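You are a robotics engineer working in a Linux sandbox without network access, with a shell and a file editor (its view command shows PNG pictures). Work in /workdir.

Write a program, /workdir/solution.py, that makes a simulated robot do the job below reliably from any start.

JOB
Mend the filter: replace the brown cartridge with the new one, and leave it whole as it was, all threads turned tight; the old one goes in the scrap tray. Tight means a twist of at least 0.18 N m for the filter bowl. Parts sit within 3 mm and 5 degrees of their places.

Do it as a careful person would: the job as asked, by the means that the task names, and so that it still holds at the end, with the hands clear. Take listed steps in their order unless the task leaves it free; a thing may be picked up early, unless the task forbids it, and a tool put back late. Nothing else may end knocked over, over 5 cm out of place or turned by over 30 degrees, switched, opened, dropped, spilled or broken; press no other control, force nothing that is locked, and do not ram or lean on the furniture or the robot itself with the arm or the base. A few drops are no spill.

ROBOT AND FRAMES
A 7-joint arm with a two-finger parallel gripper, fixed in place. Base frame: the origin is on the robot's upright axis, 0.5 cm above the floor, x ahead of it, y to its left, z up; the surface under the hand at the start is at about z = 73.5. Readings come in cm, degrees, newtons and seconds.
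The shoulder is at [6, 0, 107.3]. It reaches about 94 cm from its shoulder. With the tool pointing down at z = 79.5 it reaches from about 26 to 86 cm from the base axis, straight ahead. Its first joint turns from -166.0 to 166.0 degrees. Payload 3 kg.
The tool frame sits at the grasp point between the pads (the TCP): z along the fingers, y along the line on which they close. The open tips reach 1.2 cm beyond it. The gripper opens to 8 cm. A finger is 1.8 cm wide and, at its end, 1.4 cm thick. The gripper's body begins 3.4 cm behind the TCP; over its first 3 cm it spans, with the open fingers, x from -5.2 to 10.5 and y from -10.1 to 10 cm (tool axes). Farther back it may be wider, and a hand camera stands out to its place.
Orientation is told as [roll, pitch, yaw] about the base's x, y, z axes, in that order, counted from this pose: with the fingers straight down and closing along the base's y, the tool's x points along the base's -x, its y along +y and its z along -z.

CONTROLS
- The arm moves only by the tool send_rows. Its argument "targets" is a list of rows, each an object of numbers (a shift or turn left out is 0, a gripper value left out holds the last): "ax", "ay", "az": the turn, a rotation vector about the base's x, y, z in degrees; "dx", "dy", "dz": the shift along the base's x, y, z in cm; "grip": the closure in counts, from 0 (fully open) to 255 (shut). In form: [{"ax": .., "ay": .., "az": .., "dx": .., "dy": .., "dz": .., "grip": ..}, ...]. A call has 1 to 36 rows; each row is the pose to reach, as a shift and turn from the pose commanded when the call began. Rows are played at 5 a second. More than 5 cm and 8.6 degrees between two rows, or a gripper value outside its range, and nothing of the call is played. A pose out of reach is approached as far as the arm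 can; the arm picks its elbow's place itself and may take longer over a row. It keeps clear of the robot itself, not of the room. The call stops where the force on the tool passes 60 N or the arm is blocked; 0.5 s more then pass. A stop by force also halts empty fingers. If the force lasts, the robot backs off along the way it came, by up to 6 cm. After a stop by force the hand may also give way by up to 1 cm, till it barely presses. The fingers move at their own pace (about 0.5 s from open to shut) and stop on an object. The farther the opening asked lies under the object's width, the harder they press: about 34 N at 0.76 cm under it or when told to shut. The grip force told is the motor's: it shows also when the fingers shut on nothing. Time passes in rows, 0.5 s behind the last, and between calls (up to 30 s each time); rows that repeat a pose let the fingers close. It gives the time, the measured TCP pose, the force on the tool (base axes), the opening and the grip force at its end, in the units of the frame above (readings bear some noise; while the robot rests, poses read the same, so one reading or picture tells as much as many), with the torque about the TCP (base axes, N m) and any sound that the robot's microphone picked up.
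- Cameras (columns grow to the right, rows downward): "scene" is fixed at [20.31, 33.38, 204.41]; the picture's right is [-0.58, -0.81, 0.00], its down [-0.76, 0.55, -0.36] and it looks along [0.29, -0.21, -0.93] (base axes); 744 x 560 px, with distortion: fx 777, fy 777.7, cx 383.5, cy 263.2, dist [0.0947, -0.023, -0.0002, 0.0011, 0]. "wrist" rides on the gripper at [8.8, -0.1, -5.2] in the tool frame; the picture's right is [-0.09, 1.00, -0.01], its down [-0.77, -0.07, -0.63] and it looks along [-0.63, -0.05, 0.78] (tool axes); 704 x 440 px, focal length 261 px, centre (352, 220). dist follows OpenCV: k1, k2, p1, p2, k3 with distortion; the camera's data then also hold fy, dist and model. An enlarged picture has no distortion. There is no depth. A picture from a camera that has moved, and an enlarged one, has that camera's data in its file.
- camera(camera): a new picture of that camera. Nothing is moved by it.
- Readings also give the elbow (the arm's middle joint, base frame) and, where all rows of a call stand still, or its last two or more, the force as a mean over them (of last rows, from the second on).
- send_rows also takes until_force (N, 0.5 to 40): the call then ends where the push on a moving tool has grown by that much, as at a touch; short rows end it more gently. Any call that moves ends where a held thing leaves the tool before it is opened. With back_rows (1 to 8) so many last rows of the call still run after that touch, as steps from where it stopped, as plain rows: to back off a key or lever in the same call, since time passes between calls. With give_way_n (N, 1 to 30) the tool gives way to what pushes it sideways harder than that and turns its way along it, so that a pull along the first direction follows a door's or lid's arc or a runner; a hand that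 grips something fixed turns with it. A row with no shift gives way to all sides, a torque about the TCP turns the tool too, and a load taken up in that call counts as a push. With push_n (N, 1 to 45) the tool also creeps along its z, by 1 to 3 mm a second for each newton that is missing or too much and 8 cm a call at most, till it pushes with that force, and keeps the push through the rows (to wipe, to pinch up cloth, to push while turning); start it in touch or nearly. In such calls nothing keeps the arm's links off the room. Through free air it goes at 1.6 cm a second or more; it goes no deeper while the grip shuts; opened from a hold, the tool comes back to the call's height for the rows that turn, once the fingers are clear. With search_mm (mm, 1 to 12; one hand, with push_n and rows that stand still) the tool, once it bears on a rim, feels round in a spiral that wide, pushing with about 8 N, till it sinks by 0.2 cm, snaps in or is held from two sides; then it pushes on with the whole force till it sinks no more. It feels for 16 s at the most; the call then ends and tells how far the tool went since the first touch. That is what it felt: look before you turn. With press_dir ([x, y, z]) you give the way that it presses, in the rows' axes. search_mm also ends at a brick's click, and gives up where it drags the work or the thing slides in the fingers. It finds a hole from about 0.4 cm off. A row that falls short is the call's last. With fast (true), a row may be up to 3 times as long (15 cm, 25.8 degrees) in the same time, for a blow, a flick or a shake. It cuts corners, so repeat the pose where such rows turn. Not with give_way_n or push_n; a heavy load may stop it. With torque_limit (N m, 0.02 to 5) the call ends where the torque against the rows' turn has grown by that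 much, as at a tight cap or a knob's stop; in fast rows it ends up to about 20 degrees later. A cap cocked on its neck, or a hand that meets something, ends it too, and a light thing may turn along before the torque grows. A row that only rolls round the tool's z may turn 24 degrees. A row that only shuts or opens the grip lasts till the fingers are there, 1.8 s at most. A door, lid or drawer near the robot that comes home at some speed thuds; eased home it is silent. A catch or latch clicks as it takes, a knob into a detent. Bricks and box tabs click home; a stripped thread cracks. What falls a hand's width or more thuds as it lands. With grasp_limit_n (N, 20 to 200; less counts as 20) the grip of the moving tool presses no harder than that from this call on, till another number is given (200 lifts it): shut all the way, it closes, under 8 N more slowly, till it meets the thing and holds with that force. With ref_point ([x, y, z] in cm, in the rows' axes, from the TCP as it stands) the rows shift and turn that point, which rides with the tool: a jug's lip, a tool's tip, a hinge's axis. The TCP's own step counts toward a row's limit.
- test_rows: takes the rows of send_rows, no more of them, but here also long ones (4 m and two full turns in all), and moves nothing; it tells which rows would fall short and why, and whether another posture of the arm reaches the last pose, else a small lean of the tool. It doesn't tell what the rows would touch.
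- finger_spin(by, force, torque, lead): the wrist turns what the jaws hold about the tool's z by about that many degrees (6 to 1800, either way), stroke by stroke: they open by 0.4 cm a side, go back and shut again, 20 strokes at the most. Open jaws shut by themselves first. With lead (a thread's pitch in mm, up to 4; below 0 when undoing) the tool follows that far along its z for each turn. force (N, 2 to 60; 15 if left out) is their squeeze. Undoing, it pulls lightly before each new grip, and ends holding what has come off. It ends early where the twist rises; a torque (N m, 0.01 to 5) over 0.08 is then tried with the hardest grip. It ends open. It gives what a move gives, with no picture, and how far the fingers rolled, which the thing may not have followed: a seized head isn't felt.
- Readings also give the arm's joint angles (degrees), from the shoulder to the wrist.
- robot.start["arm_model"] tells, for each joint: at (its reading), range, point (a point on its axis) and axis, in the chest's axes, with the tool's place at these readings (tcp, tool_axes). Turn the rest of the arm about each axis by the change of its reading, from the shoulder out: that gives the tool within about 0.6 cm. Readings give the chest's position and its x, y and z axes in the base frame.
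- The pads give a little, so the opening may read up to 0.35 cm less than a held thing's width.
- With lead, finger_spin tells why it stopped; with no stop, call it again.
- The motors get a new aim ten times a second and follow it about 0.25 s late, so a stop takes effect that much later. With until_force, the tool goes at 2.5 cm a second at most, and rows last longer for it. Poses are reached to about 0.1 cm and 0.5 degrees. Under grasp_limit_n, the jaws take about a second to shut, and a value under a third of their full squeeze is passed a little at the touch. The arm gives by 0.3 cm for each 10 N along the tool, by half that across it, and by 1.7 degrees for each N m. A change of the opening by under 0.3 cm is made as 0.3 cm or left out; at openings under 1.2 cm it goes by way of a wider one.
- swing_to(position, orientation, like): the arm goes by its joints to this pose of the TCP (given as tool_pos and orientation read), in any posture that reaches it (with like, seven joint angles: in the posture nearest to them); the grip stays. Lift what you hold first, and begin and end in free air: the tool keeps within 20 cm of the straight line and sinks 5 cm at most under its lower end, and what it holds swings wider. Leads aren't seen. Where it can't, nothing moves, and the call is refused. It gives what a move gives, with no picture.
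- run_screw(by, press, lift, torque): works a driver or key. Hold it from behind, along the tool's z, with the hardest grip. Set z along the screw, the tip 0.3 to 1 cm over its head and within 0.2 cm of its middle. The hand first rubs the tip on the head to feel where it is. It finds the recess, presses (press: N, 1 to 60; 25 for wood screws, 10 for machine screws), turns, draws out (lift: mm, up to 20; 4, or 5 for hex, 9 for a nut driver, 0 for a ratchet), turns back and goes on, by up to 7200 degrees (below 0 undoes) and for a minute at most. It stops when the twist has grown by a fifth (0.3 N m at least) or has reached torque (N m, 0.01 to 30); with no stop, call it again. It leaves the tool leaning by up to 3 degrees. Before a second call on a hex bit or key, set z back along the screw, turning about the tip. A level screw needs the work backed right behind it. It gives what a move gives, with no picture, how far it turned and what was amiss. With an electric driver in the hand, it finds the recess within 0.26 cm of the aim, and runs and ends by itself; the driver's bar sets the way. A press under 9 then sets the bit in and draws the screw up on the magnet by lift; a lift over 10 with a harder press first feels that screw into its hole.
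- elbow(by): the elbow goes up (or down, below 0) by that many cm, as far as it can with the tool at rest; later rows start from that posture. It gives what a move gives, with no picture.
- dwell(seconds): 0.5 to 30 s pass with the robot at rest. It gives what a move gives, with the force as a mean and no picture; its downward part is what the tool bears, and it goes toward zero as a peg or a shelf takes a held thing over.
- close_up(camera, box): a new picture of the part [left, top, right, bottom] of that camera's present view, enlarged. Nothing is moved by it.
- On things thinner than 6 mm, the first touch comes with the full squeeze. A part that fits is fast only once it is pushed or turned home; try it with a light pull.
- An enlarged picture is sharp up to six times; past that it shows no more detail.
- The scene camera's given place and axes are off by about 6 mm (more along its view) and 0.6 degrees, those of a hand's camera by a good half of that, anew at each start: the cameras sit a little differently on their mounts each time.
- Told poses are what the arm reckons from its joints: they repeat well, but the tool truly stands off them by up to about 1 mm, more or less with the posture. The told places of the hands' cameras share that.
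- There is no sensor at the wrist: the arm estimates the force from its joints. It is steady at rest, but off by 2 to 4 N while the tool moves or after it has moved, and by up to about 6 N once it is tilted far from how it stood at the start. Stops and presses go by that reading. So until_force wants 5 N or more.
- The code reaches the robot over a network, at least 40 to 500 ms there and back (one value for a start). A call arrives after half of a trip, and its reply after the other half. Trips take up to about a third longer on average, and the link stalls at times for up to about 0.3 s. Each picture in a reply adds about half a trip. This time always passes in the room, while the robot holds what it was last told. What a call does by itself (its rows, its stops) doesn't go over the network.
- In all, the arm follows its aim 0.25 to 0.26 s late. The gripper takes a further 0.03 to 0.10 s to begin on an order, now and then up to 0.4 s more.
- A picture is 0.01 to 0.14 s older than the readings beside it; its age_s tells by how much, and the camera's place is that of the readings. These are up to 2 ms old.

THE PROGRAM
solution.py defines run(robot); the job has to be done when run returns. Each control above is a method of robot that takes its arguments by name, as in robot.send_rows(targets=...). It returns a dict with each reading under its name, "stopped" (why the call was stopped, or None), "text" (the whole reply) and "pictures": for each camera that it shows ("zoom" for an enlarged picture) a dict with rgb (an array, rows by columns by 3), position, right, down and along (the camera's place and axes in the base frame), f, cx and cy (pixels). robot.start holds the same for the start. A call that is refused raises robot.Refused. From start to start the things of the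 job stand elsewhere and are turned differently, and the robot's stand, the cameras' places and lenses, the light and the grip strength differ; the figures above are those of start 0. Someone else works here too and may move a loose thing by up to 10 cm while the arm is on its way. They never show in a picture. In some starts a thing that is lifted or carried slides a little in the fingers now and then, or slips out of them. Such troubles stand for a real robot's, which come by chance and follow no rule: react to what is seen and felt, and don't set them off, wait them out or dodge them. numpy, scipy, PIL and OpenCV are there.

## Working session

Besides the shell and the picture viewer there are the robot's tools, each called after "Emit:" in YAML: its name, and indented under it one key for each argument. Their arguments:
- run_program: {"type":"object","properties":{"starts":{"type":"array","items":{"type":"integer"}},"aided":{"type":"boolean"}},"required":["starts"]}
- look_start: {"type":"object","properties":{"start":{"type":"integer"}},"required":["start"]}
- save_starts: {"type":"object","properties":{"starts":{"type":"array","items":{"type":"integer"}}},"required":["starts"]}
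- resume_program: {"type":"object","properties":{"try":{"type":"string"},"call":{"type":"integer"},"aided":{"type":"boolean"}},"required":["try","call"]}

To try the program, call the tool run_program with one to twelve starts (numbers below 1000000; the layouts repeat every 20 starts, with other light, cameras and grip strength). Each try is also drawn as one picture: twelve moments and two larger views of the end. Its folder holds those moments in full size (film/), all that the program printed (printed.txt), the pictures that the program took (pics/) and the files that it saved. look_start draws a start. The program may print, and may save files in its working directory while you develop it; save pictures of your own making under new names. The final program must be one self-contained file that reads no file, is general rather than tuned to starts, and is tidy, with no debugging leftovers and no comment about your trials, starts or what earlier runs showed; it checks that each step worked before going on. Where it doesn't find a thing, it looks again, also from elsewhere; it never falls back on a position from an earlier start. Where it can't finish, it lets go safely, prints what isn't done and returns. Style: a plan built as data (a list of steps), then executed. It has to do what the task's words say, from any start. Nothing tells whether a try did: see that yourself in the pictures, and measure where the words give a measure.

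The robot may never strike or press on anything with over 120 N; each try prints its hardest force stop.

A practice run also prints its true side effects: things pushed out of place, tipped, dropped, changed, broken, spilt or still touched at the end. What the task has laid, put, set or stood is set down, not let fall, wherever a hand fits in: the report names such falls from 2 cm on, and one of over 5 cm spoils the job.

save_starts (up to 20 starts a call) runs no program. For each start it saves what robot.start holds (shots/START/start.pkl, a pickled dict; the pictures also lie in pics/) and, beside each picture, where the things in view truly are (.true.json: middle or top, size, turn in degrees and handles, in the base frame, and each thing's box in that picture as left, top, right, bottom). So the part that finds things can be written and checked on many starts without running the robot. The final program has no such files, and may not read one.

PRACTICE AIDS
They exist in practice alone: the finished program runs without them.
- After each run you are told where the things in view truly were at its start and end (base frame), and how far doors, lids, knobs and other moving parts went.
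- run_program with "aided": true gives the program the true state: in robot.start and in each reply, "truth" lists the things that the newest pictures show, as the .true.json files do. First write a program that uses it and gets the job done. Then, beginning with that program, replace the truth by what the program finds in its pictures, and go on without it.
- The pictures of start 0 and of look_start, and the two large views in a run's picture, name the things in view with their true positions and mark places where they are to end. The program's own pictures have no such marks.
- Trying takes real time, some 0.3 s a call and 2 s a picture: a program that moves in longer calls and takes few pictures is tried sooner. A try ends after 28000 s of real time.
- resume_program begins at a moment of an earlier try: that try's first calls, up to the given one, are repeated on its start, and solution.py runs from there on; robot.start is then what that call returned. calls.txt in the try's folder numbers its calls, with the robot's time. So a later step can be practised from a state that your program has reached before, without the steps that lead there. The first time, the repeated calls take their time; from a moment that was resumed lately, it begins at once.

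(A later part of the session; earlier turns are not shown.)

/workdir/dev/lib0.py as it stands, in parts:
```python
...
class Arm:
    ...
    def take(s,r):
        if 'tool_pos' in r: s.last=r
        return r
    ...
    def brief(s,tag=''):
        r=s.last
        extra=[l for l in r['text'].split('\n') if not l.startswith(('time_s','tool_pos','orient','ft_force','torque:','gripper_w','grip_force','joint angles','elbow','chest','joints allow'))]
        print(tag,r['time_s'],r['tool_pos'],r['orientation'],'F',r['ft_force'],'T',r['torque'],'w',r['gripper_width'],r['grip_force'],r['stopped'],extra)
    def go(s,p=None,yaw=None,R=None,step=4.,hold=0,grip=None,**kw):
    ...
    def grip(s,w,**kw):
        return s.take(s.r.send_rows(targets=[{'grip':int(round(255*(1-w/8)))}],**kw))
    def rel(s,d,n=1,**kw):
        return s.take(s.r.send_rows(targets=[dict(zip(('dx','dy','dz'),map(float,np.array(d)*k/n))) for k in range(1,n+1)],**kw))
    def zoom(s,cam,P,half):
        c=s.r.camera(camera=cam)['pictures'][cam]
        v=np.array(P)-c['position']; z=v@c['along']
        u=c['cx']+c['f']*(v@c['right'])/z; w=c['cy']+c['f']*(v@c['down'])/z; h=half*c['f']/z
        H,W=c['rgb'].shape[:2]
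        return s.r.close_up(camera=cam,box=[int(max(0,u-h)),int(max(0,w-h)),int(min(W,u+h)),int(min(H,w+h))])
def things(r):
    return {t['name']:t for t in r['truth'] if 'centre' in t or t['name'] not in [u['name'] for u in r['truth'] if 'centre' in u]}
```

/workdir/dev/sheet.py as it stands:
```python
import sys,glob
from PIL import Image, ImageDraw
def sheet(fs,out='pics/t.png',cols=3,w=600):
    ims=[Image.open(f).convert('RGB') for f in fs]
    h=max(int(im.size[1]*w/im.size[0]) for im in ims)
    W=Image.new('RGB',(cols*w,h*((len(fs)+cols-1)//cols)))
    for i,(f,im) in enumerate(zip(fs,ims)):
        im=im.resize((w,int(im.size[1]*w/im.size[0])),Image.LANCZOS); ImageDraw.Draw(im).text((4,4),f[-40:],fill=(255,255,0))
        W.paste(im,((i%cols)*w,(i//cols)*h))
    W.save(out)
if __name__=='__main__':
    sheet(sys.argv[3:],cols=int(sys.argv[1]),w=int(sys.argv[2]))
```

Emit:
run_program:
  starts: [11]
  aided: true

```text
start 11: the program ran to its end; ended at 196 s after 128 calls; force stops 1, the hardest at 85 N; side effects: none; picture: runs/006_start11/film.png
truly, at the start (base frame, cm): new cartridge middle [76.9, 25.5, 77.6], turned 123.0 degrees; cartridge cover middle [64.5, 37.2, 86.3], turned -45.0 degrees; filter bowl middle [64.5, 37.2, 84.0], turned -45.0 degrees; brown cartridge middle [64.5, 37.2, 81.8], turned -45.0 degrees; scrap tray top [45.2, 54.4, 74.0], turned -41.0 degrees; scrap tray middle [45.2, 54.4, 75.3], turned -41.0 degrees
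truly, at the end (base frame, cm): new cartridge middle [76.9, 25.5, 77.6], turned 123.0 degrees; cartridge cover middle [60.9, 16.1, 82.0], turned -45.0 degrees; filter bowl middle [43.4, 27.4, 79.7], turned -16.0 degrees; brown cartridge middle [60.8, 16.0, 77.6], turned -44.0 degrees; scrap tray top [45.2, 54.4, 74.0], turned -41.0 degrees; leaflet middle [74.5, 60.7, 86.0], turned -37.0 degrees; scrap tray middle [45.2, 54.4, 75.3], turned -41.0 degrees
] w 7.99 0.0 None ['mean force: [-2.82, -2.33, 0.05]', 'stops so far: 1, the hardest at 85 N']
{'name': 'cartridge cover', 'centre': [60.9, 16.1, 82.0], 'size': [4.8, 4.8, 2.7], 'yaw': -45.0, 'tilt': 0, 'foot_top_z': [80.7, 83.4]}
    {'name': 'brown cartridge', 'centre': [60.8, 16.0, 77.6], 'size': [4.1, 4.1, 8.0], 'yaw': -44.0, 'tilt': 0, 'foot_top_z': [73.6, 81.6]}
down 163.5 [64.58, 37.15, 84.65] [-0.1, -0.1, 45.0] F [-2.5, -1.3, 1.6] T [0.01, -0.32, 0.1] w 7.99 0.0 None ['stops so far: 1, the hardest at 85 N']
grip 166.9 [64.54, 37.16, 84.66] [0.2, -0.2, 45.1] F [-3.2, -0.2, 0.4] T [0.05, -0.26, 0.04] w 0.04 0.1 None ['mean force: [-3.23, -0.24, 0.65]', 'stops so far: 1, the hardest at 85 N']
up 168.0 [64.53, 37.14, 84.95] [0.2, -0.2, 45.1] F [-1.8, -0.7, 0.8] T [0.11, -0.14, 0.06] w 0.04 0.0 None ['stops so far: 1, the hardest at 85 N']
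up 169.1 [64.53, 37.12, 85.28] [0.2, -0.2, 45.1] F [-2.1, -0.7, 0.5] T [0.03, -0.11, 0.1] w 0.04 0.0 None ['stops so far: 1, the hardest at 85 N']
up 170.2 [64.52, 37.15, 85.53] [0.2, -0.2, 45.1] F [-1.9, -1.3, 0.9] T [0.06, -0.21, 0.01] w 0.04 0.1 None ['stops so far: 1, the hardest at 85 N']
up 171.3 [64.53, 37.13, 85.87] [0.2, -0.2, 45.1] F [-2.2, -0.4, 0.2] T [0.02, -0.26, 0.06] w 0.04 0.0 None ['stops so far: 1, the hardest at 85 N']
up 172.4 [64.54, 37.15, 86.17] [0.2, -0.2, 45.1] F [-1.8, -0.1, 1.5] T [-0.04, -0.16, 0.06] w 0.04 0.0 None ['stops so far: 1, the hardest at 85 N']
up 173.5 [64.53, 37.14, 86.45] [0.2, -0.2, 45.1] F [-2.6, -2.5, 1.1] T [0.24, -0.17, 0.08] w 0.04 0.1 None ['stops so far: 1, the hardest at 85 N']
up 174.6 [64.53, 37.17, 90.41] [0.2, -0.2, 45.1] F [0.3, -3.6, 0.2] T [0.41, -0.01, 0.14] w 0.04 0.0 None ['stops so far: 1, the hardest at 85 N']
    {'name': 'brown cartridge', 'centre': [60.8, 16.0, 77.6], 'size': [4.1, 4.1, 8.0], 'yaw': -44.0, 'tilt': 0, 'foot_top_z': [73.6, 81.6]}
over 180.0 [45.25, 54.39, 81.82] [0.0, 0.2, 45.1] F [-0.3, -2.0, 0.6] T [0.13, -0.03, 0.07] w 0.04 0.1 None ['stops so far: 1, the hardest at 85 N']
set 182.0 [45.27, 54.39, 80.38] [0.0, 0.2, 45.1] F [-2.5, -0.6, 1.2] T [0.06, -0.35, 0.14] w 0.04 0.1 None ['stops so far: 1, the hardest at 85 N']
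open 183.5 [45.27, 54.39, 80.38] [0.0, 0.2, 45.1] F [-2.3, -0.7, 1.2] T [0.08, -0.32, 0.15] w 7.99 0.1 None ['mean force: [-2.29, -0.77, 1.22]', 'stops so far: 1, the hardest at 85 N']
{'name': 'brown cartridge', 'centre': [60.8, 16.0, 77.6], 'size': [4.1, 4.1, 8.0], 'yaw': -44.0, 'tilt': 0, 'foot_top_z': [73.6, 81.6]}
```

```bash
cd /workdir; d=$(ls -d runs/* | tail -1); cut -c1-170 $d/printed.txt; ls $d/pics/*zoom.png
```

```text
down 7.3 [64.46, 37.28, 89.64] [-0.2, 0.0, -15.1] F [-1.1, -0.9, 1.5] T [0.0, -0.17, 0.09] w 5.51 0.1 None []
grip 8.6 [64.43, 37.25, 89.65] [-0.2, 0.0, -14.7] F [-1.4, -0.5, 1.7] T [0.01, -0.18, 0.17] w 3.55 41.0 None ['mean force: [-1.64, -1.05, 1.73]']
turn 9.8 [64.43, 37.25, 89.65] [-0.2, 0.0, -13.5] F [-1.1, 0.1, 1.0] T [-0.06, -0.01, -0.13] w 3.55 40.9 None []
turn 10.9 [64.43, 37.24, 89.65] [-0.2, 0.0, -11.2] F [-2.3, 0.4, 1.3] T [0.13, -0.14, -0.14] w 3.55 40.9 None []
turn 11.9 [64.43, 37.24, 89.65] [-0.2, 0.0, -9.4] F [-2.2, -0.5, 2.0] T [0.05, -0.22, -0.08] w 3.55 41.3 None []
turn 13.0 [64.43, 37.24, 89.66] [-0.2, 0.0, -7.5] F [-1.2, -0.7, 1.8] T [-0.02, -0.18, -0.06] w 3.55 41.1 None []
turn 14.1 [64.43, 37.23, 89.66] [-0.2, 0.0, -5.4] F [-0.2, -1.9, 1.2] T [0.16, -0.1, -0.23] w 3.55 40.9 None []
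turn 15.1 [64.43, 37.23, 89.66] [-0.2, 0.0, -3.4] F [0.0, -1.1, 1.9] T [0.2, -0.06, 0.04] w 3.55 41.4 None []
turn 16.2 [64.43, 37.23, 89.69] [-0.1, 0.0, -1.3] F [-1.1, -2.0, 1.7] T [0.2, -0.11, -0.06] w 3.55 41.1 None []
turn 17.2 [64.43, 37.23, 89.69] [-0.2, 0.0, 0.9] F [-1.7, -1.7, 0.8] T [0.06, -0.07, -0.01] w 3.55 41.2 None []
    {'name': 'filter bowl', 'centre': [64.5, 37.2, 84.1], 'size': [6.1, 6.1, 12.3], 'yaw': -29.0, 'tilt': 0, 'foot_top_z': [77.9, 90.2]}
back 20.1 [64.43, 37.25, 89.74] [-0.1, -0.1, -15.3] F [-1.4, 0.2, 1.3] T [0.0, -0.07, 0.09] w 5.44 0.0 None []
fix 21.3 [64.47, 37.14, 89.7] [-0.1, 0.0, -15.0] F [-1.6, -0.6, 1.5] T [0.06, -0.18, 0.19] w 5.44 0.0 None []
grip 23.1 [64.55, 37.23, 89.72] [-0.1, -0.1, -15.0] F [-1.4, -0.4, 4.5] T [-0.05, -0.17, 0.09] w 3.44 41.3 None ['mean force: [-1.21, -0.43, 3.52]']
turn 28.8 [64.54, 37.24, 89.89] [0.0, 0.0, 165.0] F [-1.0, -2.3, 3.4] T [0.09, 0.06, 0.05] w 3.44 40.7 None []
back 32.6 [64.48, 37.19, 89.84] [0.1, 0.0, -15.6] F [-1.3, -1.1, -1.1] T [0.02, -0.1, 0.22] w 5.44 0.0 None []
fix 33.7 [64.5, 37.17, 89.83] [0.1, 0.0, -14.6] F [-1.3, -1.2, -0.7] T [0.19, -0.21, 0.1] w 5.44 0.1 None []
grip 35.5 [64.56, 37.24, 89.87] [0.1, -0.1, -14.2] F [-1.8, -2.4, 2.1] T [0.18, -0.21, -0.09] w 3.48 41.1 None ['mean force: [-1.75, -2.2, 1.17]']
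turn 41.2 [64.52, 37.23, 90.02] [0.1, -0.1, 165.6] F [-1.5, -1.2, 2.3] T [0.08, -0.04, 0.16] w 3.48 41.4 None []
back 45.0 [64.53, 37.25, 89.99] [-0.1, 0.0, -15.6] F [-0.9, -1.1, 1.1] T [0.23, -0.13, 0.21] w 5.48 0.0 None []
fix 46.0 [64.55, 37.15, 89.98] [-0.1, 0.0, -14.3] F [-1.3, -1.6, 0.1] T [0.25, -0.16, 0.12] w 5.48 0.0 None []
grip 47.8 [64.53, 37.22, 89.98] [-0.1, 0.0, -14.3] F [2.1, 0.8, 0.6] T [0.22, -0.08, 0.23] w 3.55 41.0 None ['mean force: [0.76, 0.09, 0.55]']
turn 53.5 [64.54, 37.23, 90.14] [-0.1, 0.0, 165.4] F [2.7, 1.0, -0.4] T [0.03, -0.07, 0.01] w 3.55 40.7 None []
back 57.1 [64.51, 37.21, 90.11] [0.1, -0.2, -15.1] F [-2.6, -2.2, 0.3] T [0.17, -0.24, 0.05] w 5.44 0.0 None []
fix 58.4 [64.46, 37.18, 90.22] [-0.3, 0.2, -14.6] F [-3.1, -1.1, 0.2] T [0.12, -0.37, 0.15] w 5.44 0.0 None []
grip 59.7 [64.47, 37.25, 90.22] [-0.2, 0.2, -14.6] F [-3.1, 1.8, 1.2] T [0.04, -0.28, -0.04] w 3.55 40.7 None ['mean force: [-2.47, 0.95, 0.95]']
turn 65.4 [64.63, 37.21, 90.37] [-0.2, 0.3, 165.5] F [3.2, -0.7, -0.8] T [0.07, -0.08, -0.02] w 3.55 41.2 None []
back 69.6 [64.52, 37.17, 90.28] [0.0, 0.1, -15.7] F [-2.8, -2.7, 0.7] T [0.24, -0.34, 0.04] w 5.44 0.0 None []
fix 70.7 [64.49, 37.19, 90.33] [0.0, 0.1, -14.7] F [-1.5, -1.4, 1.1] T [0.19, -0.2, 0.09] w 5.44 0.1 None []
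grip 72.5 [64.5, 37.24, 90.32] [0.0, 0.1, -14.6] F [-0.7, -1.9, 0.7] T [0.23, -0.12, 0.1] w 3.55 41.0 None ['mean force: [-0.42, -1.15, 0.9]']
turn 78.2 [64.57, 37.23, 90.48] [0.0, 0.2, 165.6] F [1.2, -0.3, -0.1] T [0.23, -0.36, 0.09] w 3.55 40.7 None []
    {'name': 'filter bowl', 'centre': [64.5, 37.2, 84.8], 'size': [6.1, 6.1, 12.3], 'yaw': 103.0, 'tilt': 0, 'foot_top_z': [78.7, 91.0]}
pull 79.9 [64.57, 37.22, 90.48] [0.0, 0.2, 165.6] F [3.2, 1.0, -6.9] T [0.29, -0.47, 0.11] w 3.55 41.5 None []
back 84.2 [64.51, 37.2, 90.89] [0.0, -0.1, -15.8] F [0.7, -1.3, 0.4] T [0.18, -0.06, 0.0] w 5.44 0.0 None []
fix 85.3 [64.43, 37.14, 90.48] [0.0, -0.1, -14.7] F [-0.2, -0.3, 0.3] T [-0.06, -0.02, 0.03] w 5.44 0.1 None []
grip 87.2 [64.45, 37.27, 90.5] [0.1, 0.0, -14.7] F [-1.6, 0.6, 1.5] T [0.11, 0.0, 0.12] w 3.55 40.9 None ['mean force: [-0.87, 0.49, 1.15]']
turn 92.8 [64.64, 37.2, 90.65] [0.1, 0.1, 165.3] F [4.5, 1.1, 2.7] T [-0.21, -0.1, 0.04] w 3.55 41.3 None []
    {'name': 'filter bowl', 'centre': [64.5, 37.2, 85.0], 'size': [6.1, 6.1, 12.3], 'yaw': -76.0, 'tilt': 0, 'foot_top_z': [78.8, 91.1]}
pull 94.9 [64.64, 37.2, 90.65] [0.1, 0.1, 165.6] F [2.6, 1.3, 0.7] T [-0.02, -0.13, -0.01] w 3.55 40.9 stopped in row 2: the force on the tool changed by as much as was a
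back 99.0 [64.5, 37.16, 90.71] [0.0, 0.0, -15.9] F [-0.7, -2.3, 1.5] T [0.15, -0.04, 0.1] w 5.44 0.0 None []
fix 100.1 [64.5, 37.21, 90.58] [0.0, 0.1, -14.6] F [-2.0, -2.8, 1.8] T [0.24, -0.23, 0.2] w 5.44 0.1 None []
grip 101.3 [64.51, 37.23, 90.59] [-0.1, 0.1, -14.6] F [-1.4, -1.4, 1.8] T [0.18, -0.2, 0.15] w 3.55 40.9 None ['mean force: [-1.49, -1.89, 1.73]']
turn 107.0 [64.5, 37.22, 90.75] [-0.2, 0.4, 165.4] F [0.6, -1.0, 0.7] T [-0.09, -0.4, 0.07] w 3.55 41.0 None []
    {'name': 'filter bowl', 'centre': [64.5, 37.2, 85.1], 'size': [6.1, 6.1, 12.3], 'yaw': 104.0, 'tilt': 0, 'foot_top_z': [78.9, 91.3]}
pull 108.9 [64.49, 37.25, 91.1] [-0.2, 0.0, 165.3] F [-2.9, -1.6, -0.7] T [0.12, -0.31, 0.22] w 3.55 41.2 None []
lifted 111.0 [64.47, 37.19, 102.75] [-0.1, 0.0, 165.3] F [-1.5, -1.4, -2.1] T [0.26, -0.17, 0.05] w 3.55 40.9 None []
lifted 115.1 [64.51, 37.21, 102.76] [0.4, 0.3, 45.4] F [-2.7, -2.0, -1.0] T [0.17, -0.31, 0.18] w 3.55 40.8 None []
    {'name': 'filter bowl', 'centre': [64.5, 37.2, 97.1], 'size': [6.1, 6.1, 12.3], 'yaw': -16.0, 'tilt': 1, 'foot_top_z': [91.0, 103.3]}
    {'name': 'cartridge cover', 'centre': [64.5, 37.2, 86.3], 'size': [4.8, 4.8, 2.7], 'yaw': -45.0, 'tilt': 0, 'foot_top_z': [85.0, 87.6]}
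over 120.7 [43.31, 27.3, 86.45] [0.0, 0.0, 44.9] F [-2.0, -1.1, -0.3] T [0.14, -0.33, -0.05] w 3.55 41.1 None []
set 123.0 [43.38, 27.36, 85.4] [0.0, 0.1, 44.9] F [0.2, -2.9, 0.1] T [0.42, -0.07, 0.14] w 3.55 40.8 stopped in row 6: the force on the tool changed by as much as was ask
open 124.4 [43.32, 27.33, 85.37] [0.0, 0.1, 44.9] F [-1.1, -3.8, -0.2] T [0.27, -0.09, 0.14] w 7.99 0.1 None ['mean force: [-0.59, -3.52, -0.08]']
    {'name': 'cartridge cover', 'centre': [64.5, 37.2, 86.3], 'size': [4.8, 4.8, 2.7], 'yaw': -45.0, 'tilt': 0, 'foot_top_z': [85.0, 87.6]}
down 135.2 [64.42, 37.16, 86.02] [-0.1, -0.2, 45.2] F [-2.5, -2.3, 0.2] T [0.28, -0.28, 0.2] w 7.99 0.1 None []
grip 137.4 [64.41, 37.17, 86.03] [-0.1, -0.2, 45.2] F [-2.4, -1.9, 0.2] T [0.26, -0.28, 0.21] w 4.77 24.5 None ['mean force: [-2.46, -2.19, 0.15]']
    {'name': 'cartridge cover', 'centre': [64.5, 37.3, 86.3], 'size': [4.8, 4.8, 2.7], 'yaw': -45.0, 'tilt': 0, 'foot_top_z': [85.0, 87.6]}
up 140.2 [64.42, 37.17, 86.32] [-0.1, -0.2, 45.2] F [-1.9, -1.7, 0.2] T [0.21, -0.14, 0.1] w 4.77 24.7 None []
up 141.3 [64.43, 37.15, 86.66] [-0.1, -0.2, 45.2] F [-2.2, 0.1, 0.1] T [0.03, -0.19, 0.0] w 4.77 24.4 None []
up 142.4 [64.43, 37.18, 86.95] [-0.1, -0.2, 45.2] F [-2.1, -1.2, -0.8] T [0.18, -0.28, 0.04] w 4.77 24.3 None []
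up 143.4 [64.42, 37.16, 87.24] [-0.1, -0.2, 45.2] F [-1.9, -1.4, -1.4] T [0.06, -0.37, 0.15] w 4.77 24.1 None []
up 144.5 [64.4, 37.14, 90.18] [-0.1, -0.1, 45.2] F [-1.4, -1.3, -0.3] T [-0.02, -0.1, 0.1] w 4.77 23.5 None []
    {'name': 'cartridge cover', 'centre': [64.5, 37.3, 90.5], 'size': [4.8, 4.8, 2.7], 'yaw': -45.0, 'tilt': 0, 'foot_top_z': [89.2, 91.8]}
    {'name': 'brown cartridge', 'centre': [64.5, 37.2, 86.0], 'size': [4.1, 4.1, 8.0], 'yaw': -45.0, 'tilt': 0, 'foot_top_z': [82.0, 90.0]}
over 150.0 [60.83, 16.32, 81.3] [0.8, -0.7, 45.3] F [-3.1, -2.6, 6.5] T [0.34, -0.13, 0.22] w 4.81 24.2 stopped in row 4: the force on the tool passed its limit at 85 N (
set 151.4 [60.85, 16.34, 81.31] [0.8, -0.7, 45.2] F [-3.1, -2.6, 2.5] T [0.32, -0.3, 0.19] w 4.81 25.2 stopped in row 3: the force on the tool changed by as much as was a
open 152.8 [60.84, 16.34, 81.3] [0.8, -0.8, 45.2] F [-2.8, -2.5, -0.2] T [0.29, -0.29, 0.18] w 7.99 0.0 None ['mean force: [-2.82, -2.33, 0.05]', 'stops so far: 1, the ha
{'name': 'cartridge cover', 'centre': [60.9, 16.1, 82.0], 'size': [4.8, 4.8, 2.7], 'yaw': -45.0, 'tilt': 0, 'foot_top_z': [80.7, 83.4]}
    {'name': 'brown cartridge', 'centre': [60.8, 16.0, 77.6], 'size': [4.1, 4.1, 8.0], 'yaw': -44.0, 'tilt': 0, 'foot_top_z': [73.6, 81.6]}
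down 163.5 [64.58, 37.15, 84.65] [-0.1, -0.1, 45.0] F [-2.5, -1.3, 1.6] T [0.01, -0.32, 0.1] w 7.99 0.0 None ['stops so far: 1, the hardest at 85 N']
grip 166.9 [64.54, 37.16, 84.66] [0.2, -0.2, 45.1] F [-3.2, -0.2, 0.4] T [0.05, -0.26, 0.04] w 0.04 0.1 None ['mean force: [-3.23, -0.24, 0.65]', 'stops so far: 1, the ha
up 168.0 [64.53, 37.14, 84.95] [0.2, -0.2, 45.1] F [-1.8, -0.7, 0.8] T [0.11, -0.14, 0.06] w 0.04 0.0 None ['stops so far: 1, the hardest at 85 N']
up 169.1 [64.53, 37.12, 85.28] [0.2, -0.2, 45.1] F [-2.1, -0.7, 0.5] T [0.03, -0.11, 0.1] w 0.04 0.0 None ['stops so far: 1, the hardest at 85 N']
up 170.2 [64.52, 37.15, 85.53] [0.2, -0.2, 45.1] F [-1.9, -1.3, 0.9] T [0.06, -0.21, 0.01] w 0.04 0.1 None ['stops so far: 1, the hardest at 85 N']
up 171.3 [64.53, 37.13, 85.87] [0.2, -0.2, 45.1] F [-2.2, -0.4, 0.2] T [0.02, -0.26, 0.06] w 0.04 0.0 None ['stops so far: 1, the hardest at 85 N']
up 172.4 [64.54, 37.15, 86.17] [0.2, -0.2, 45.1] F [-1.8, -0.1, 1.5] T [-0.04, -0.16, 0.06] w 0.04 0.0 None ['stops so far: 1, the hardest at 85 N']
up 173.5 [64.53, 37.14, 86.45] [0.2, -0.2, 45.1] F [-2.6, -2.5, 1.1] T [0.24, -0.17, 0.08] w 0.04 0.1 None ['stops so far: 1, the hardest at 85 N']
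up 174.6 [64.53, 37.17, 90.41] [0.2, -0.2, 45.1] F [0.3, -3.6, 0.2] T [0.41, -0.01, 0.14] w 0.04 0.0 None ['stops so far: 1, the hardest at 85 N']
    {'name': 'brown cartridge', 'centre': [60.8, 16.0, 77.6], 'size': [4.1, 4.1, 8.0], 'yaw': -44.0, 'tilt': 0, 'foot_top_z': [73.6, 81.6]}
over 180.0 [45.25, 54.39, 81.82] [0.0, 0.2, 45.1] F [-0.3, -2.0, 0.6] T [0.13, -0.03, 0.07] w 0.04 0.1 None ['stops so far: 1, the hardest at 85 N']
set 182.0 [45.27, 54.39, 80.38] [0.0, 0.2, 45.1] F [-2.5, -0.6, 1.2] T [0.06, -0.35, 0.14] w 0.04 0.1 None ['stops so far: 1, the hardest at 85 N']
open 183.5 [45.27, 54.39, 80.38] [0.0, 0.2, 45.1] F [-2.3, -0.7, 1.2] T [0.08, -0.32, 0.15] w 7.99 0.1 None ['mean force: [-2.29, -0.77, 1.22]', 'stops so far: 1, the har
{'name': 'brown cartridge', 'centre': [60.8, 16.0, 77.6], 'size': [4.1, 4.1, 8.0], 'yaw': -44.0, 'tilt': 0, 'foot_top_z': [73.6, 81.6]}
runs/006_start11/pics/016_zoom.png
runs/006_start11/pics/052_zoom.png
runs/006_start11/pics/061_zoom.png
runs/006_start11/pics/070_zoom.png
runs/006_start11/pics/076_zoom.png
runs/006_start11/pics/077_zoom.png
runs/006_start11/pics/085_zoom.png
runs/006_start11/pics/088_zoom.png
runs/006_start11/pics/092_zoom.png
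runs/006_start11/pics/093_zoom.png
runs/006_start11/pics/098_zoom.png
runs/006_start11/pics/099_zoom.png
runs/006_start11/pics/107_zoom.png
runs/006_start11/pics/108_zoom.png
runs/006_start11/pics/116_zoom.png
runs/006_start11/pics/120_zoom.png
runs/006_start11/pics/121_zoom.png
runs/006_start11/pics/134_zoom.png
runs/006_start11/pics/135_zoom.png
runs/006_start11/pics/143_zoom.png
runs/006_start11/pics/146_zoom.png
runs/006_start11/pics/147_zoom.png
runs/006_start11/pics/150_zoom.png
runs/006_start11/pics/154_zoom.png
```

```bash
cd /workdir; d=runs/006_start11/pics; python3 dev/sheet.py 3 620 $d/{076,085,088,092,098,107,108,146,147,150,154,116}_zoom.png; grep -n "" runs/006_start11/calls.txt | sed -n 68,84p
```

```text
68:68 129.4 s camera
69:69 129.9 s close_up
70:70 131.4 s send_rows
71:71 131.8 s camera
72:72 132.3 s close_up
73:73 132.8 s close_up
74:74 135.2 s send_rows
75:75 137.4 s send_rows
76:76 137.9 s camera
77:77 138.4 s close_up
78:78 139.0 s close_up
79:79 140.2 s send_rows
80:80 141.3 s send_rows
81:81 142.4 s send_rows
82:82 143.4 s send_rows
83:83 144.5 s send_rows
84:84 144.9 s camera
```

View /workdir/pics/t.png

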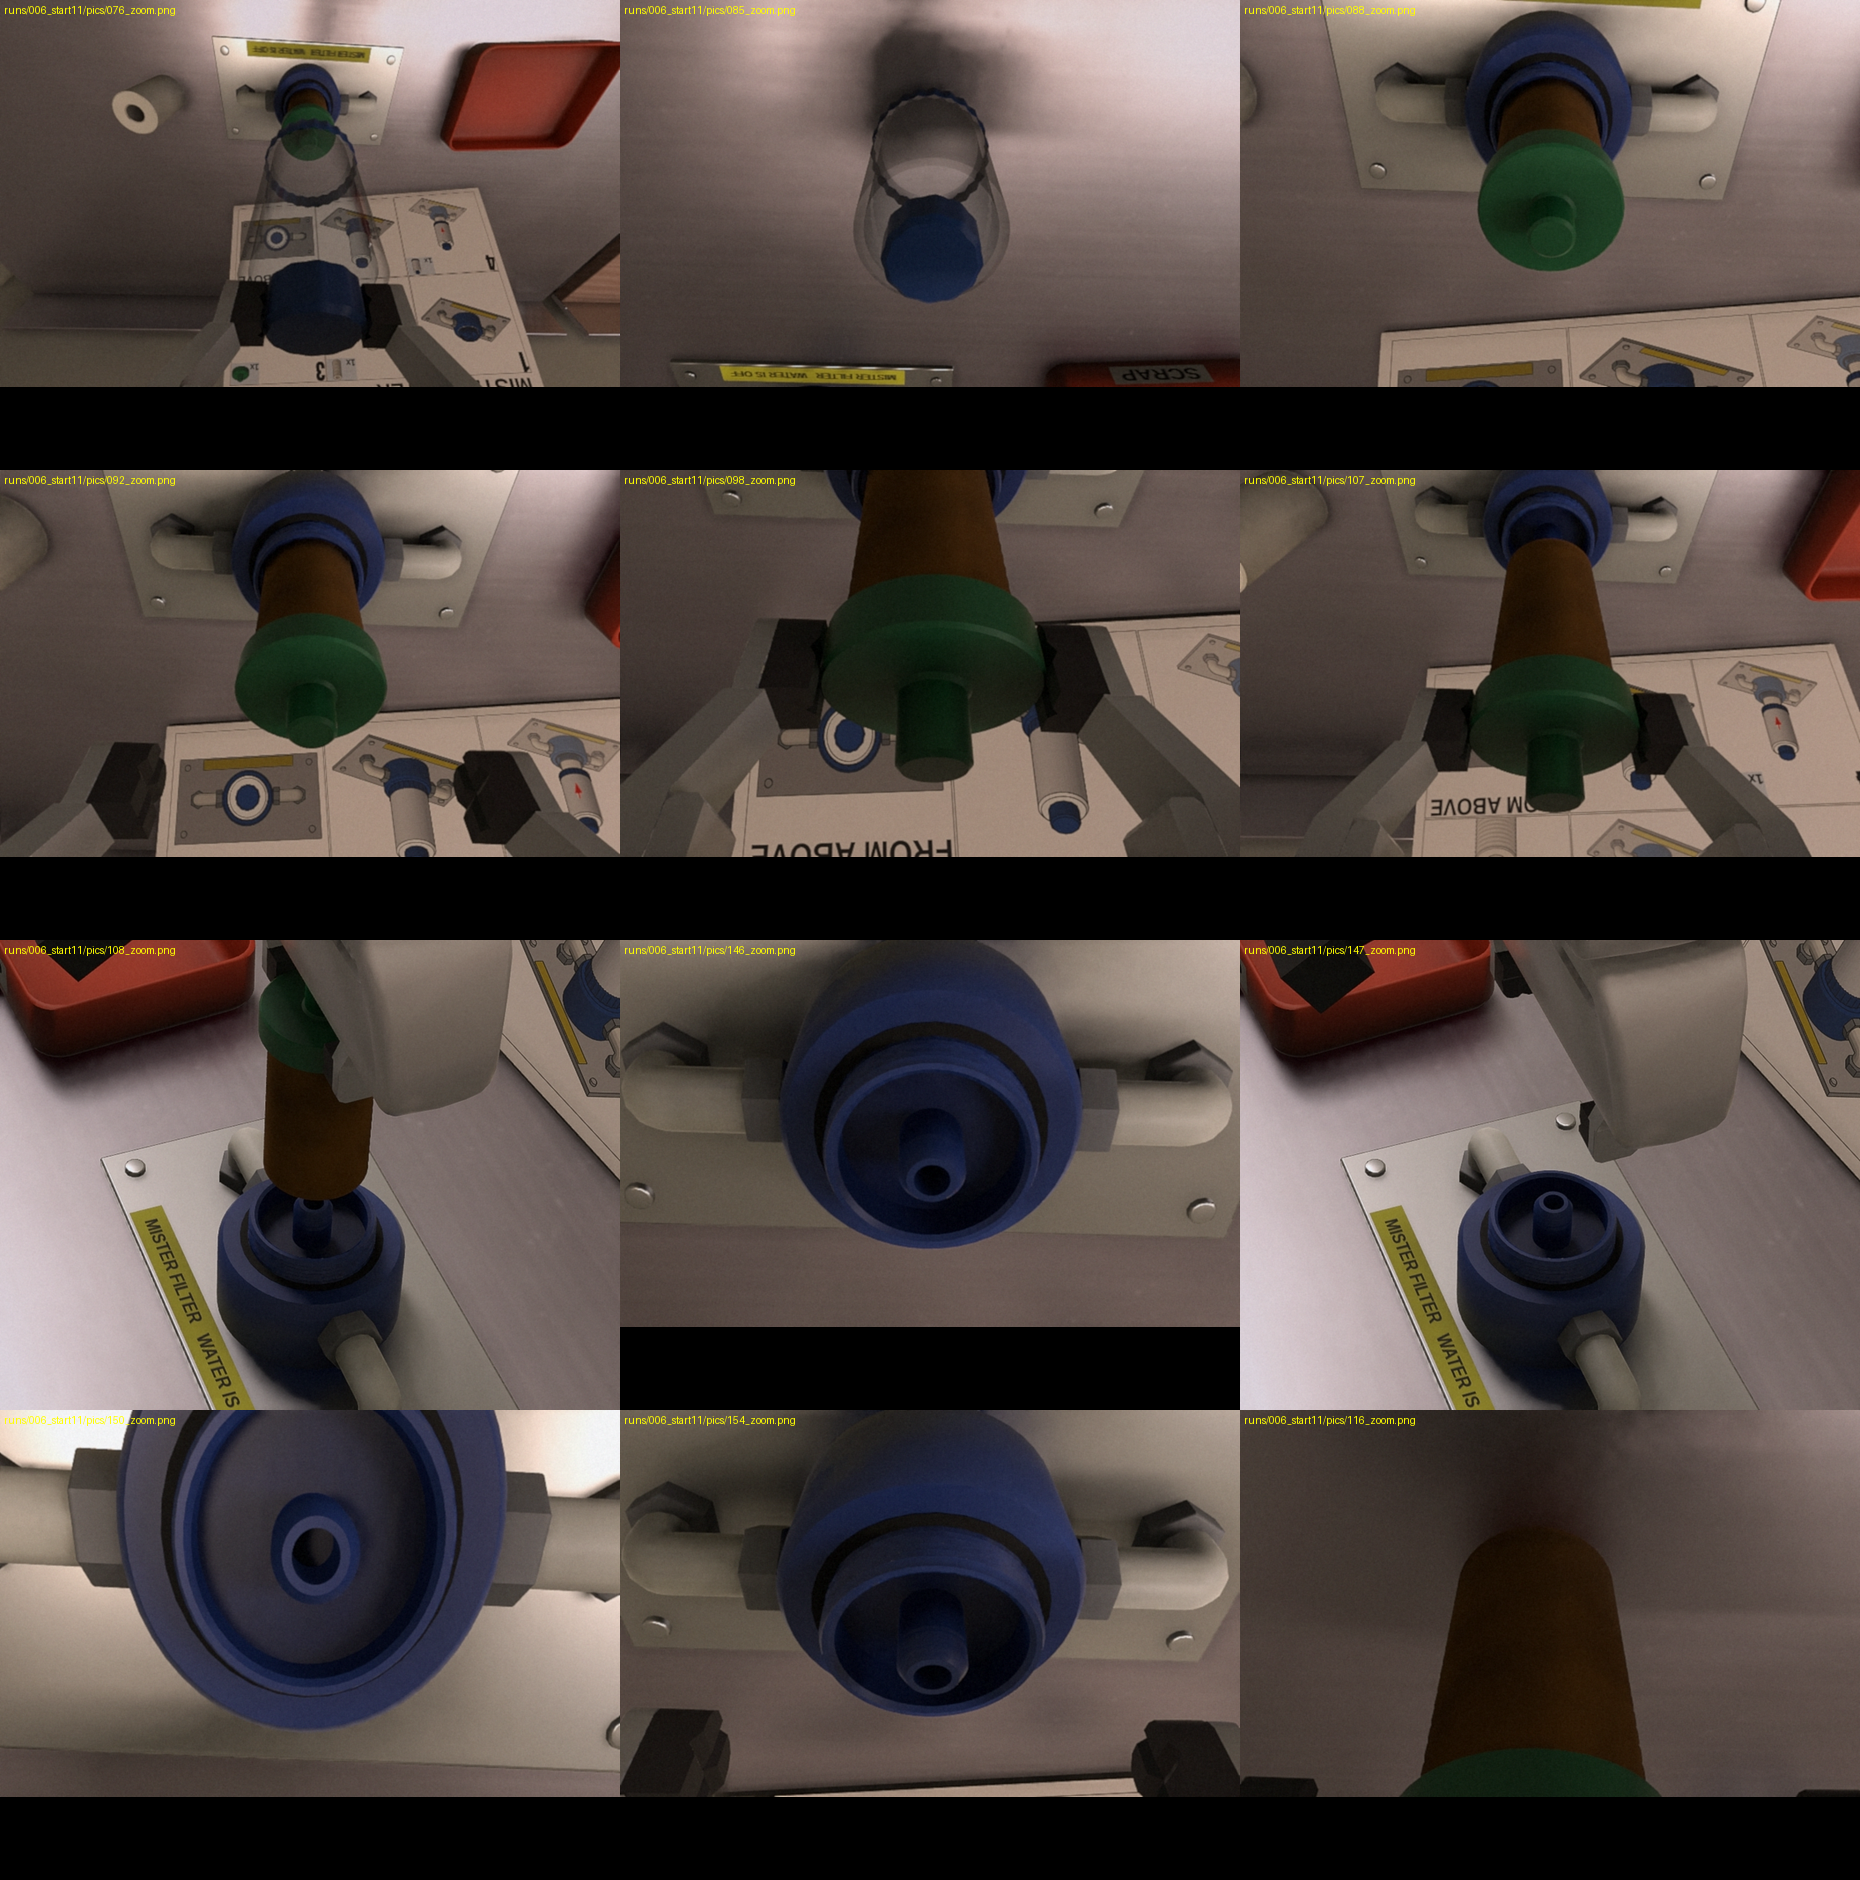

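```bash
cd /workdir; sed -i "s/'joints allow'))\]/'joints allow','stops so far','mean force','stopped'))]/; s/r\['stopped'\],extra)/(r['stopped'] or '')[:70],extra or '')/" dev/lib0.py; cat > dev/e4.py <<'EOF'
def run(robot):
    A=Arm(robot)
    x,y=64.5,37.2; top=90.2; tz=73.6; s=(top-tz)/14.55; ct=87.6; ot=85.8
    yaw=45; F=np.array([x,y]); fw=np.array([np.cos(np.radians(yaw)),np.sin(np.radians(yaw))]); lf=np.array([-fw[1],fw[0]])
    def tr(*names):
        r=robot.close_up(camera='scene',box=[325,280,475,430]); 
        for k in names: print('   ',things(r).get(k))
        return things(r)
    A.go([x,y,ct-0.15],yaw,step=1,until_force=8,grip=150); A.brief('down')
    A.grip(0,grasp_limit_n=25); A.brief('grip')
    A.zoom('wrist',[x,y,ct-1],5); tr('cartridge cover')
    for i in range(3):
        A.rel([0,0,0.3]); A.brief('up')
    A.rel([0,0,1]); A.brief('up')
    A.zoom('wrist',[x,y,ct],7); T=tr('cartridge cover','brown cartridge')
EOF
cat dev/lib0.py dev/e4.py > solution.py
```

```text
(no output)
```

Emit:
resume_program:
  try: "006_start11"
  call: 73
  aided: true

```text
start 11: the program ran to its end; ended at 144 s after 12 calls; force stops 0; side effects: fl cover is still touched; picture: runs/007_start11/film.png
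truly, at the start (base frame, cm): new cartridge middle [76.9, 25.5, 77.6], turned 123.0 degrees; cartridge cover middle [64.5, 37.2, 86.3], turned -45.0 degrees; filter bowl middle [64.5, 37.2, 84.0], turned -45.0 degrees; brown cartridge middle [64.5, 37.2, 81.8], turned -45.0 degrees; scrap tray top [45.2, 54.4, 74.0], turned -41.0 degrees; scrap tray middle [45.2, 54.4, 75.3], turned -41.0 degrees
truly, at the end (base frame, cm): new cartridge middle [76.9, 25.5, 77.6], turned 123.0 degrees; cartridge cover middle [64.5, 37.3, 88.2], turned -45.0 degrees; filter bowl middle [43.4, 27.4, 79.7], turned -16.0 degrees; brown cartridge middle [64.5, 37.2, 83.7], turned -45.0 degrees; scrap tray top [45.2, 54.4, 74.0], turned -41.0 degrees; leaflet middle [74.5, 60.7, 86.0], turned -37.0 degrees; scrap tray middle [45.2, 54.4, 75.3], turned -41.0 degrees
down 134.7 [64.46, 37.13, 87.42] [-0.1, -0.2, 45.2] F [-2.4, -2.4, 1.2] T [0.28, -0.23, 0.09] w 3.26 0.1  
grip 136.3 [64.46, 37.14, 87.43] [-0.1, -0.2, 45.3] F [-2.2, -2.4, 1.2] T [0.28, -0.21, 0.09] w 1.41 22.3  
    {'name': 'cartridge cover', 'centre': [64.5, 37.3, 86.3], 'size': [4.8, 4.8, 2.7], 'yaw': -45.0, 'tilt': 0, 'foot_top_z': [85.0, 87.6]}
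up 139.1 [64.42, 37.14, 87.69] [-0.1, -0.2, 45.3] F [-1.8, -1.8, -0.6] T [0.3, -0.13, 0.14] w 1.41 22.0  
up 140.1 [64.43, 37.13, 87.95] [-0.1, -0.2, 45.3] F [-1.5, -0.8, 0.6] T [0.09, -0.05, 0.1] w 1.41 22.3  
up 141.2 [64.44, 37.15, 88.3] [-0.1, -0.2, 45.3] F [-1.9, -1.1, -1.2] T [0.09, -0.29, 0.14] w 1.41 21.9  
up 142.2 [64.43, 37.14, 89.31] [-0.1, -0.2, 45.3] F [-1.3, -2.3, -1.5] T [0.1, -0.19, -0.02] w 1.41 22.1  
    {'name': 'cartridge cover', 'centre': [64.5, 37.2, 88.2], 'size': [4.8, 4.8, 2.7], 'yaw': -45.0, 'tilt': 0, 'foot_top_z': [86.8, 89.5]}
    {'name': 'brown cartridge', 'centre': [64.5, 37.2, 83.7], 'size': [4.1, 4.1, 8.0], 'yaw': -45.0, 'tilt': 0, 'foot_top_z': [79.7, 87.7]}
```

```bash
cd /workdir; cat > dev/e4.py <<'EOF'
def run(robot):
    A=Arm(robot)
    x,y=64.5,37.2; top=90.2; tz=73.6; s=(top-tz)/14.55; ct=87.6; ot=85.8
    yaw=45; F=np.array([x,y]); fw=np.array([np.cos(np.radians(yaw)),np.sin(np.radians(yaw))]); lf=np.array([-fw[1],fw[0]])
    def tr():
        T=things(A.last)
        print('      ',[(T[k]['centre'],T[k]['tilt'],T[k]['yaw']) for k in ('cartridge cover','brown cartridge') if k in T])
    A.go([x,y,ct-0.15],yaw,step=1,until_force=8,grip=150); A.brief('down')
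    A.grip(0,grasp_limit_n=200); A.brief('grip'); tr()
    A.take(robot.send_rows(targets=[{'az':8},{'az':16}])); A.brief('twist'); tr()
    A.take(robot.send_rows(targets=[{'az':-8},{'az':-16}])); A.brief('twist'); tr()
    for i in range(4):
        A.rel([*(0.2*lf),0]); A.brief('side'); tr()
    for i in range(6):
        A.rel([0,0,0.2]); A.brief('up'); tr()
    A.zoom('wrist',[x,y,ct],7); robot.close_up(camera='scene',box=[325,280,475,430])
EOF
cat dev/lib0.py dev/e4.py > solution.py
```

```text
(no output)
```

Emit:
resume_program:
  try: "006_start11"
  call: 73
  aided: true

```text
start 11: the program ran to its end; ended at 151 s after 17 calls; force stops 0; side effects: fl cover is still touched; picture: runs/008_start11/film.png
truly, at the start (base frame, cm): new cartridge middle [76.9, 25.5, 77.6], turned 123.0 degrees; cartridge cover middle [64.5, 37.2, 86.3], turned -45.0 degrees; filter bowl middle [64.5, 37.2, 84.0], turned -45.0 degrees; brown cartridge middle [64.5, 37.2, 81.8], turned -45.0 degrees; scrap tray top [45.2, 54.4, 74.0], turned -41.0 degrees; scrap tray middle [45.2, 54.4, 75.3], turned -41.0 degrees
truly, at the end (base frame, cm): new cartridge middle [76.9, 25.5, 77.6], turned 123.0 degrees; cartridge cover middle [64.0, 37.9, 87.4], turned -45.0 degrees; filter bowl middle [43.4, 27.4, 79.7], turned -16.0 degrees; brown cartridge middle [64.3, 37.5, 82.8], turned -45.0 degrees; scrap tray top [45.2, 54.4, 74.0], turned -41.0 degrees; leaflet middle [74.5, 60.7, 86.0], turned -37.0 degrees; scrap tray middle [45.2, 54.4, 75.3], turned -41.0 degrees
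down 134.7 [64.46, 37.11, 87.43] [-0.1, -0.2, 45.2] F [-1.6, -2.3, 1.0] T [0.29, -0.11, 0.09] w 3.26 0.1  
grip 135.9 [64.45, 37.11, 87.44] [-0.1, -0.2, 45.2] F [-1.7, -2.0, 1.1] T [0.28, -0.13, 0.09] w 1.37 41.3  
       [([64.5, 37.2, 86.3], 0, -45.0), ([64.5, 37.2, 81.8], 0, -45.0)]
twist 137.3 [64.42, 37.16, 87.44] [-0.1, -0.2, 61.0] F [-2.4, -1.8, 0.6] T [0.27, -0.21, 0.04] w 1.37 41.8  
       [([64.5, 37.3, 86.3], 0, -29.0), ([64.5, 37.3, 81.8], 0, -32.0)]
twist 138.5 [64.49, 37.09, 87.44] [-0.1, -0.2, 45.0] F [-1.2, -2.1, 1.7] T [0.28, -0.09, 0.15] w 1.37 40.8  
       [([64.6, 37.2, 86.3], 0, -45.0), ([64.6, 37.2, 81.8], 0, -44.0)]
side 139.7 [64.31, 37.29, 87.44] [-0.2, -0.2, 45.2] F [-0.7, -1.3, 1.0] T [0.07, -0.08, 0.18] w 1.37 40.4  
       [([64.4, 37.4, 86.3], 0, -45.0), ([64.5, 37.3, 81.8], 0, -44.0)]
side 140.8 [64.29, 37.33, 87.46] [-0.4, -0.1, 45.1] F [0.0, -3.9, 0.9] T [-0.01, -0.18, 0.2] w 1.37 41.4  
       [([64.4, 37.4, 86.3], 0, -45.0), ([64.5, 37.3, 81.8], 1, -44.0)]
side 141.8 [64.23, 37.39, 87.49] [-0.5, -0.2, 45.1] F [1.0, -4.8, 1.8] T [-0.07, -0.34, 0.27] w 1.37 41.4  
       [([64.3, 37.5, 86.3], 1, -45.0), ([64.4, 37.3, 81.9], 1, -45.0)]
side 142.9 [64.14, 37.47, 87.56] [-0.7, -0.2, 45.0] F [1.6, -5.8, 2.6] T [-0.04, -0.42, 0.11] w 1.37 40.6  
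       [([64.3, 37.6, 86.4], 1, -45.0), ([64.4, 37.4, 81.9], 2, -45.0)]
up 144.0 [64.08, 37.58, 87.64] [-0.5, -0.3, 45.1] F [1.0, -4.3, 1.5] T [-0.01, -0.33, 0.08] w 1.37 41.1  
       [([64.2, 37.7, 86.5], 1, -45.0), ([64.4, 37.4, 81.9], 4, -45.0)]
up 145.1 [63.91, 37.75, 87.8] [-0.2, -0.2, 45.2] F [-2.9, -1.8, -1.0] T [0.05, -0.4, 0.11] w 1.37 41.1  
       [([64.0, 37.9, 86.7], 0, -45.0), ([64.3, 37.5, 82.0], 6, -45.0)]
up 146.2 [63.9, 37.74, 87.99] [-0.1, -0.2, 45.2] F [-3.5, -2.2, -1.4] T [0.21, -0.34, 0.11] w 1.37 40.6  
       [([64.0, 37.9, 86.8], 0, -45.0), ([64.3, 37.5, 82.2], 6, -45.0)]
up 147.2 [63.94, 37.71, 88.14] [-0.1, -0.2, 45.2] F [-3.3, -0.9, -1.5] T [0.09, -0.39, 0.01] w 1.37 40.4  
       [([64.0, 37.8, 87.0], 0, -45.0), ([64.3, 37.5, 82.4], 6, -45.0)]
up 148.3 [63.88, 37.73, 88.34] [-0.1, -0.2, 45.2] F [-3.5, -0.6, -0.8] T [0.0, -0.38, 0.16] w 1.37 40.9  
       [([64.0, 37.8, 87.2], 0, -45.0), ([64.3, 37.5, 82.6], 6, -45.0)]
up 149.4 [63.93, 37.74, 88.61] [-0.1, -0.2, 45.2] F [-3.8, -0.7, -0.2] T [0.19, -0.49, 0.19] w 1.37 40.7  
       [([64.0, 37.9, 87.5], 0, -45.0), ([64.3, 37.5, 82.8], 6, -45.0)]
```

```bash
cd /workdir; cat > dev/e4.py <<'EOF'
def run(robot):
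    A=Arm(robot)
    x,y=64.5,37.2; top=90.2; tz=73.6; s=(top-tz)/14.55; ct=87.6; ot=85.8
    yaw=45; F=np.array([x,y]); fw=np.array([np.cos(np.radians(yaw)),np.sin(np.radians(yaw))]); lf=np.array([-fw[1],fw[0]])
    def tr():
        T=things(A.last)
        print('      ',[(T[k]['centre'],T[k]['tilt'],T[k]['yaw']) for k in ('cartridge cover','brown cartridge') if k in T])
    A.go([x+.04,y+.09,ct-0.15],yaw,step=1,until_force=8,grip=150); A.brief('down')
    A.grip(0,grasp_limit_n=200); A.brief('grip'); tr()
    piv=np.array([*(F+2.1*lf),ot-0.4])
    for i in range(6):
        a=-3*fw
        A.take(robot.send_rows(targets=[{'ax':a[0],'ay':a[1]}],ref_point=list(piv-A.p))); A.brief('tilt'); tr()
    robot.close_up(camera='scene',box=[325,280,475,430]); A.zoom('wrist',[x,y,ct],7); 
    for i in range(4):
        A.rel([0,0,0.4]); A.brief('up'); tr()
    A.zoom('wrist',[x,y,ct],7); robot.close_up(camera='scene',box=[325,280,475,430])
EOF
cat dev/lib0.py dev/e4.py > solution.py
```

```text
(no output)
```

Emit:
resume_program:
  try: "006_start11"
  call: 73
  aided: true

```text
start 11: the program ran to its end; ended at 150 s after 18 calls; force stops 0; side effects: fl cover is still touched; picture: runs/009_start11/film.png
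truly, at the start (base frame, cm): new cartridge middle [76.9, 25.5, 77.6], turned 123.0 degrees; cartridge cover middle [64.5, 37.2, 86.3], turned -45.0 degrees; filter bowl middle [64.5, 37.2, 84.0], turned -45.0 degrees; brown cartridge middle [64.5, 37.2, 81.8], turned -45.0 degrees; scrap tray top [45.2, 54.4, 74.0], turned -41.0 degrees; scrap tray middle [45.2, 54.4, 75.3], turned -41.0 degrees
truly, at the end (base frame, cm): new cartridge middle [76.9, 25.5, 77.6], turned 123.0 degrees; cartridge cover middle [64.3, 37.6, 88.5], turned -45.0 degrees; filter bowl middle [43.4, 27.4, 79.7], turned -16.0 degrees; brown cartridge middle [64.6, 37.2, 81.8], turned -44.0 degrees; scrap tray top [45.2, 54.4, 74.0], turned -41.0 degrees; leaflet middle [74.5, 60.7, 86.0], turned -37.0 degrees; scrap tray middle [45.2, 54.4, 75.3], turned -41.0 degrees
down 134.7 [64.51, 37.22, 87.4] [-0.1, -0.2, 45.2] F [-1.5, -1.7, 1.1] T [0.2, -0.14, 0.1] w 3.26 0.1  
grip 135.9 [64.5, 37.23, 87.42] [-0.1, -0.2, 45.3] F [-1.6, -1.2, 1.0] T [0.2, -0.17, 0.1] w 1.37 41.3  
       [([64.5, 37.3, 86.3], 0, -45.0), ([64.5, 37.2, 81.8], 0, -45.0)]
tilt 137.0 [64.43, 37.3, 87.48] [-2.8, -0.4, 45.2] F [-1.1, -2.6, -0.2] T [0.29, -0.27, 0.19] w 1.37 40.3  
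       [([64.5, 37.3, 86.4], 3, -45.0), ([64.6, 37.2, 81.9], 1, -45.0)]
tilt 138.1 [64.34, 37.44, 87.61] [-6.0, -0.3, 45.2] F [-2.2, -1.9, -0.4] T [0.28, -0.17, 0.09] w 1.37 41.3  
       [([64.4, 37.4, 86.5], 6, -45.0), ([64.6, 37.3, 81.9], 1, -45.0)]
tilt 139.2 [64.3, 37.51, 87.71] [-9.1, -0.2, 45.2] F [-1.7, -1.2, -0.4] T [0.12, -0.22, 0.17] w 1.37 40.9  
       [([64.5, 37.4, 86.6], 9, -45.0), ([64.6, 37.2, 81.8], 0, -45.0)]
tilt 140.2 [64.25, 37.56, 87.83] [-12.0, -0.3, 45.1] F [-1.3, -1.5, 1.9] T [0.28, -0.17, 0.09] w 1.37 41.1  
       [([64.4, 37.4, 86.7], 12, -45.0), ([64.6, 37.2, 81.8], 0, -45.0)]
tilt 141.3 [64.18, 37.65, 87.89] [-14.8, 0.1, 45.1] F [-2.4, -0.6, 0.4] T [0.1, -0.32, 0.19] w 1.37 40.8  
       [([64.4, 37.5, 86.8], 15, -45.0), ([64.6, 37.2, 81.8], 0, -44.0)]
tilt 142.4 [64.02, 37.74, 88.01] [-18.0, -0.2, 45.0] F [-1.4, -0.7, -0.1] T [-0.05, -0.14, 0.21] w 1.37 41.1  
       [([64.3, 37.5, 87.0], 18, -45.0), ([64.6, 37.2, 81.8], 0, -44.0)]
up 145.1 [64.03, 37.78, 88.38] [-18.0, -0.2, 45.1] F [-2.3, -1.7, -0.4] T [0.21, -0.41, 0.17] w 1.37 40.9  
       [([64.3, 37.6, 87.3], 18, -45.0), ([64.6, 37.2, 81.8], 0, -44.0)]
up 146.2 [63.99, 37.77, 88.71] [-18.0, -0.2, 45.1] F [-2.7, -2.0, -0.5] T [0.3, -0.4, 0.13] w 1.37 40.3  
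       [([64.3, 37.6, 87.7], 18, -45.0), ([64.6, 37.2, 81.8], 0, -44.0)]
up 147.4 [64.02, 37.75, 89.12] [-18.0, -0.2, 45.1] F [-2.0, -2.1, -0.8] T [0.19, -0.2, 0.17] w 1.37 41.1  
       [([64.3, 37.6, 88.1], 18, -45.0), ([64.6, 37.2, 81.8], 0, -44.0)]
up 148.4 [64.03, 37.75, 89.59] [-18.0, -0.2, 45.1] F [-1.8, -1.6, 0.0] T [0.17, -0.27, 0.03] w 1.37 41.0  
       [([64.3, 37.5, 88.5], 18, -45.0), ([64.6, 37.2, 81.8], 0, -44.0)]
```

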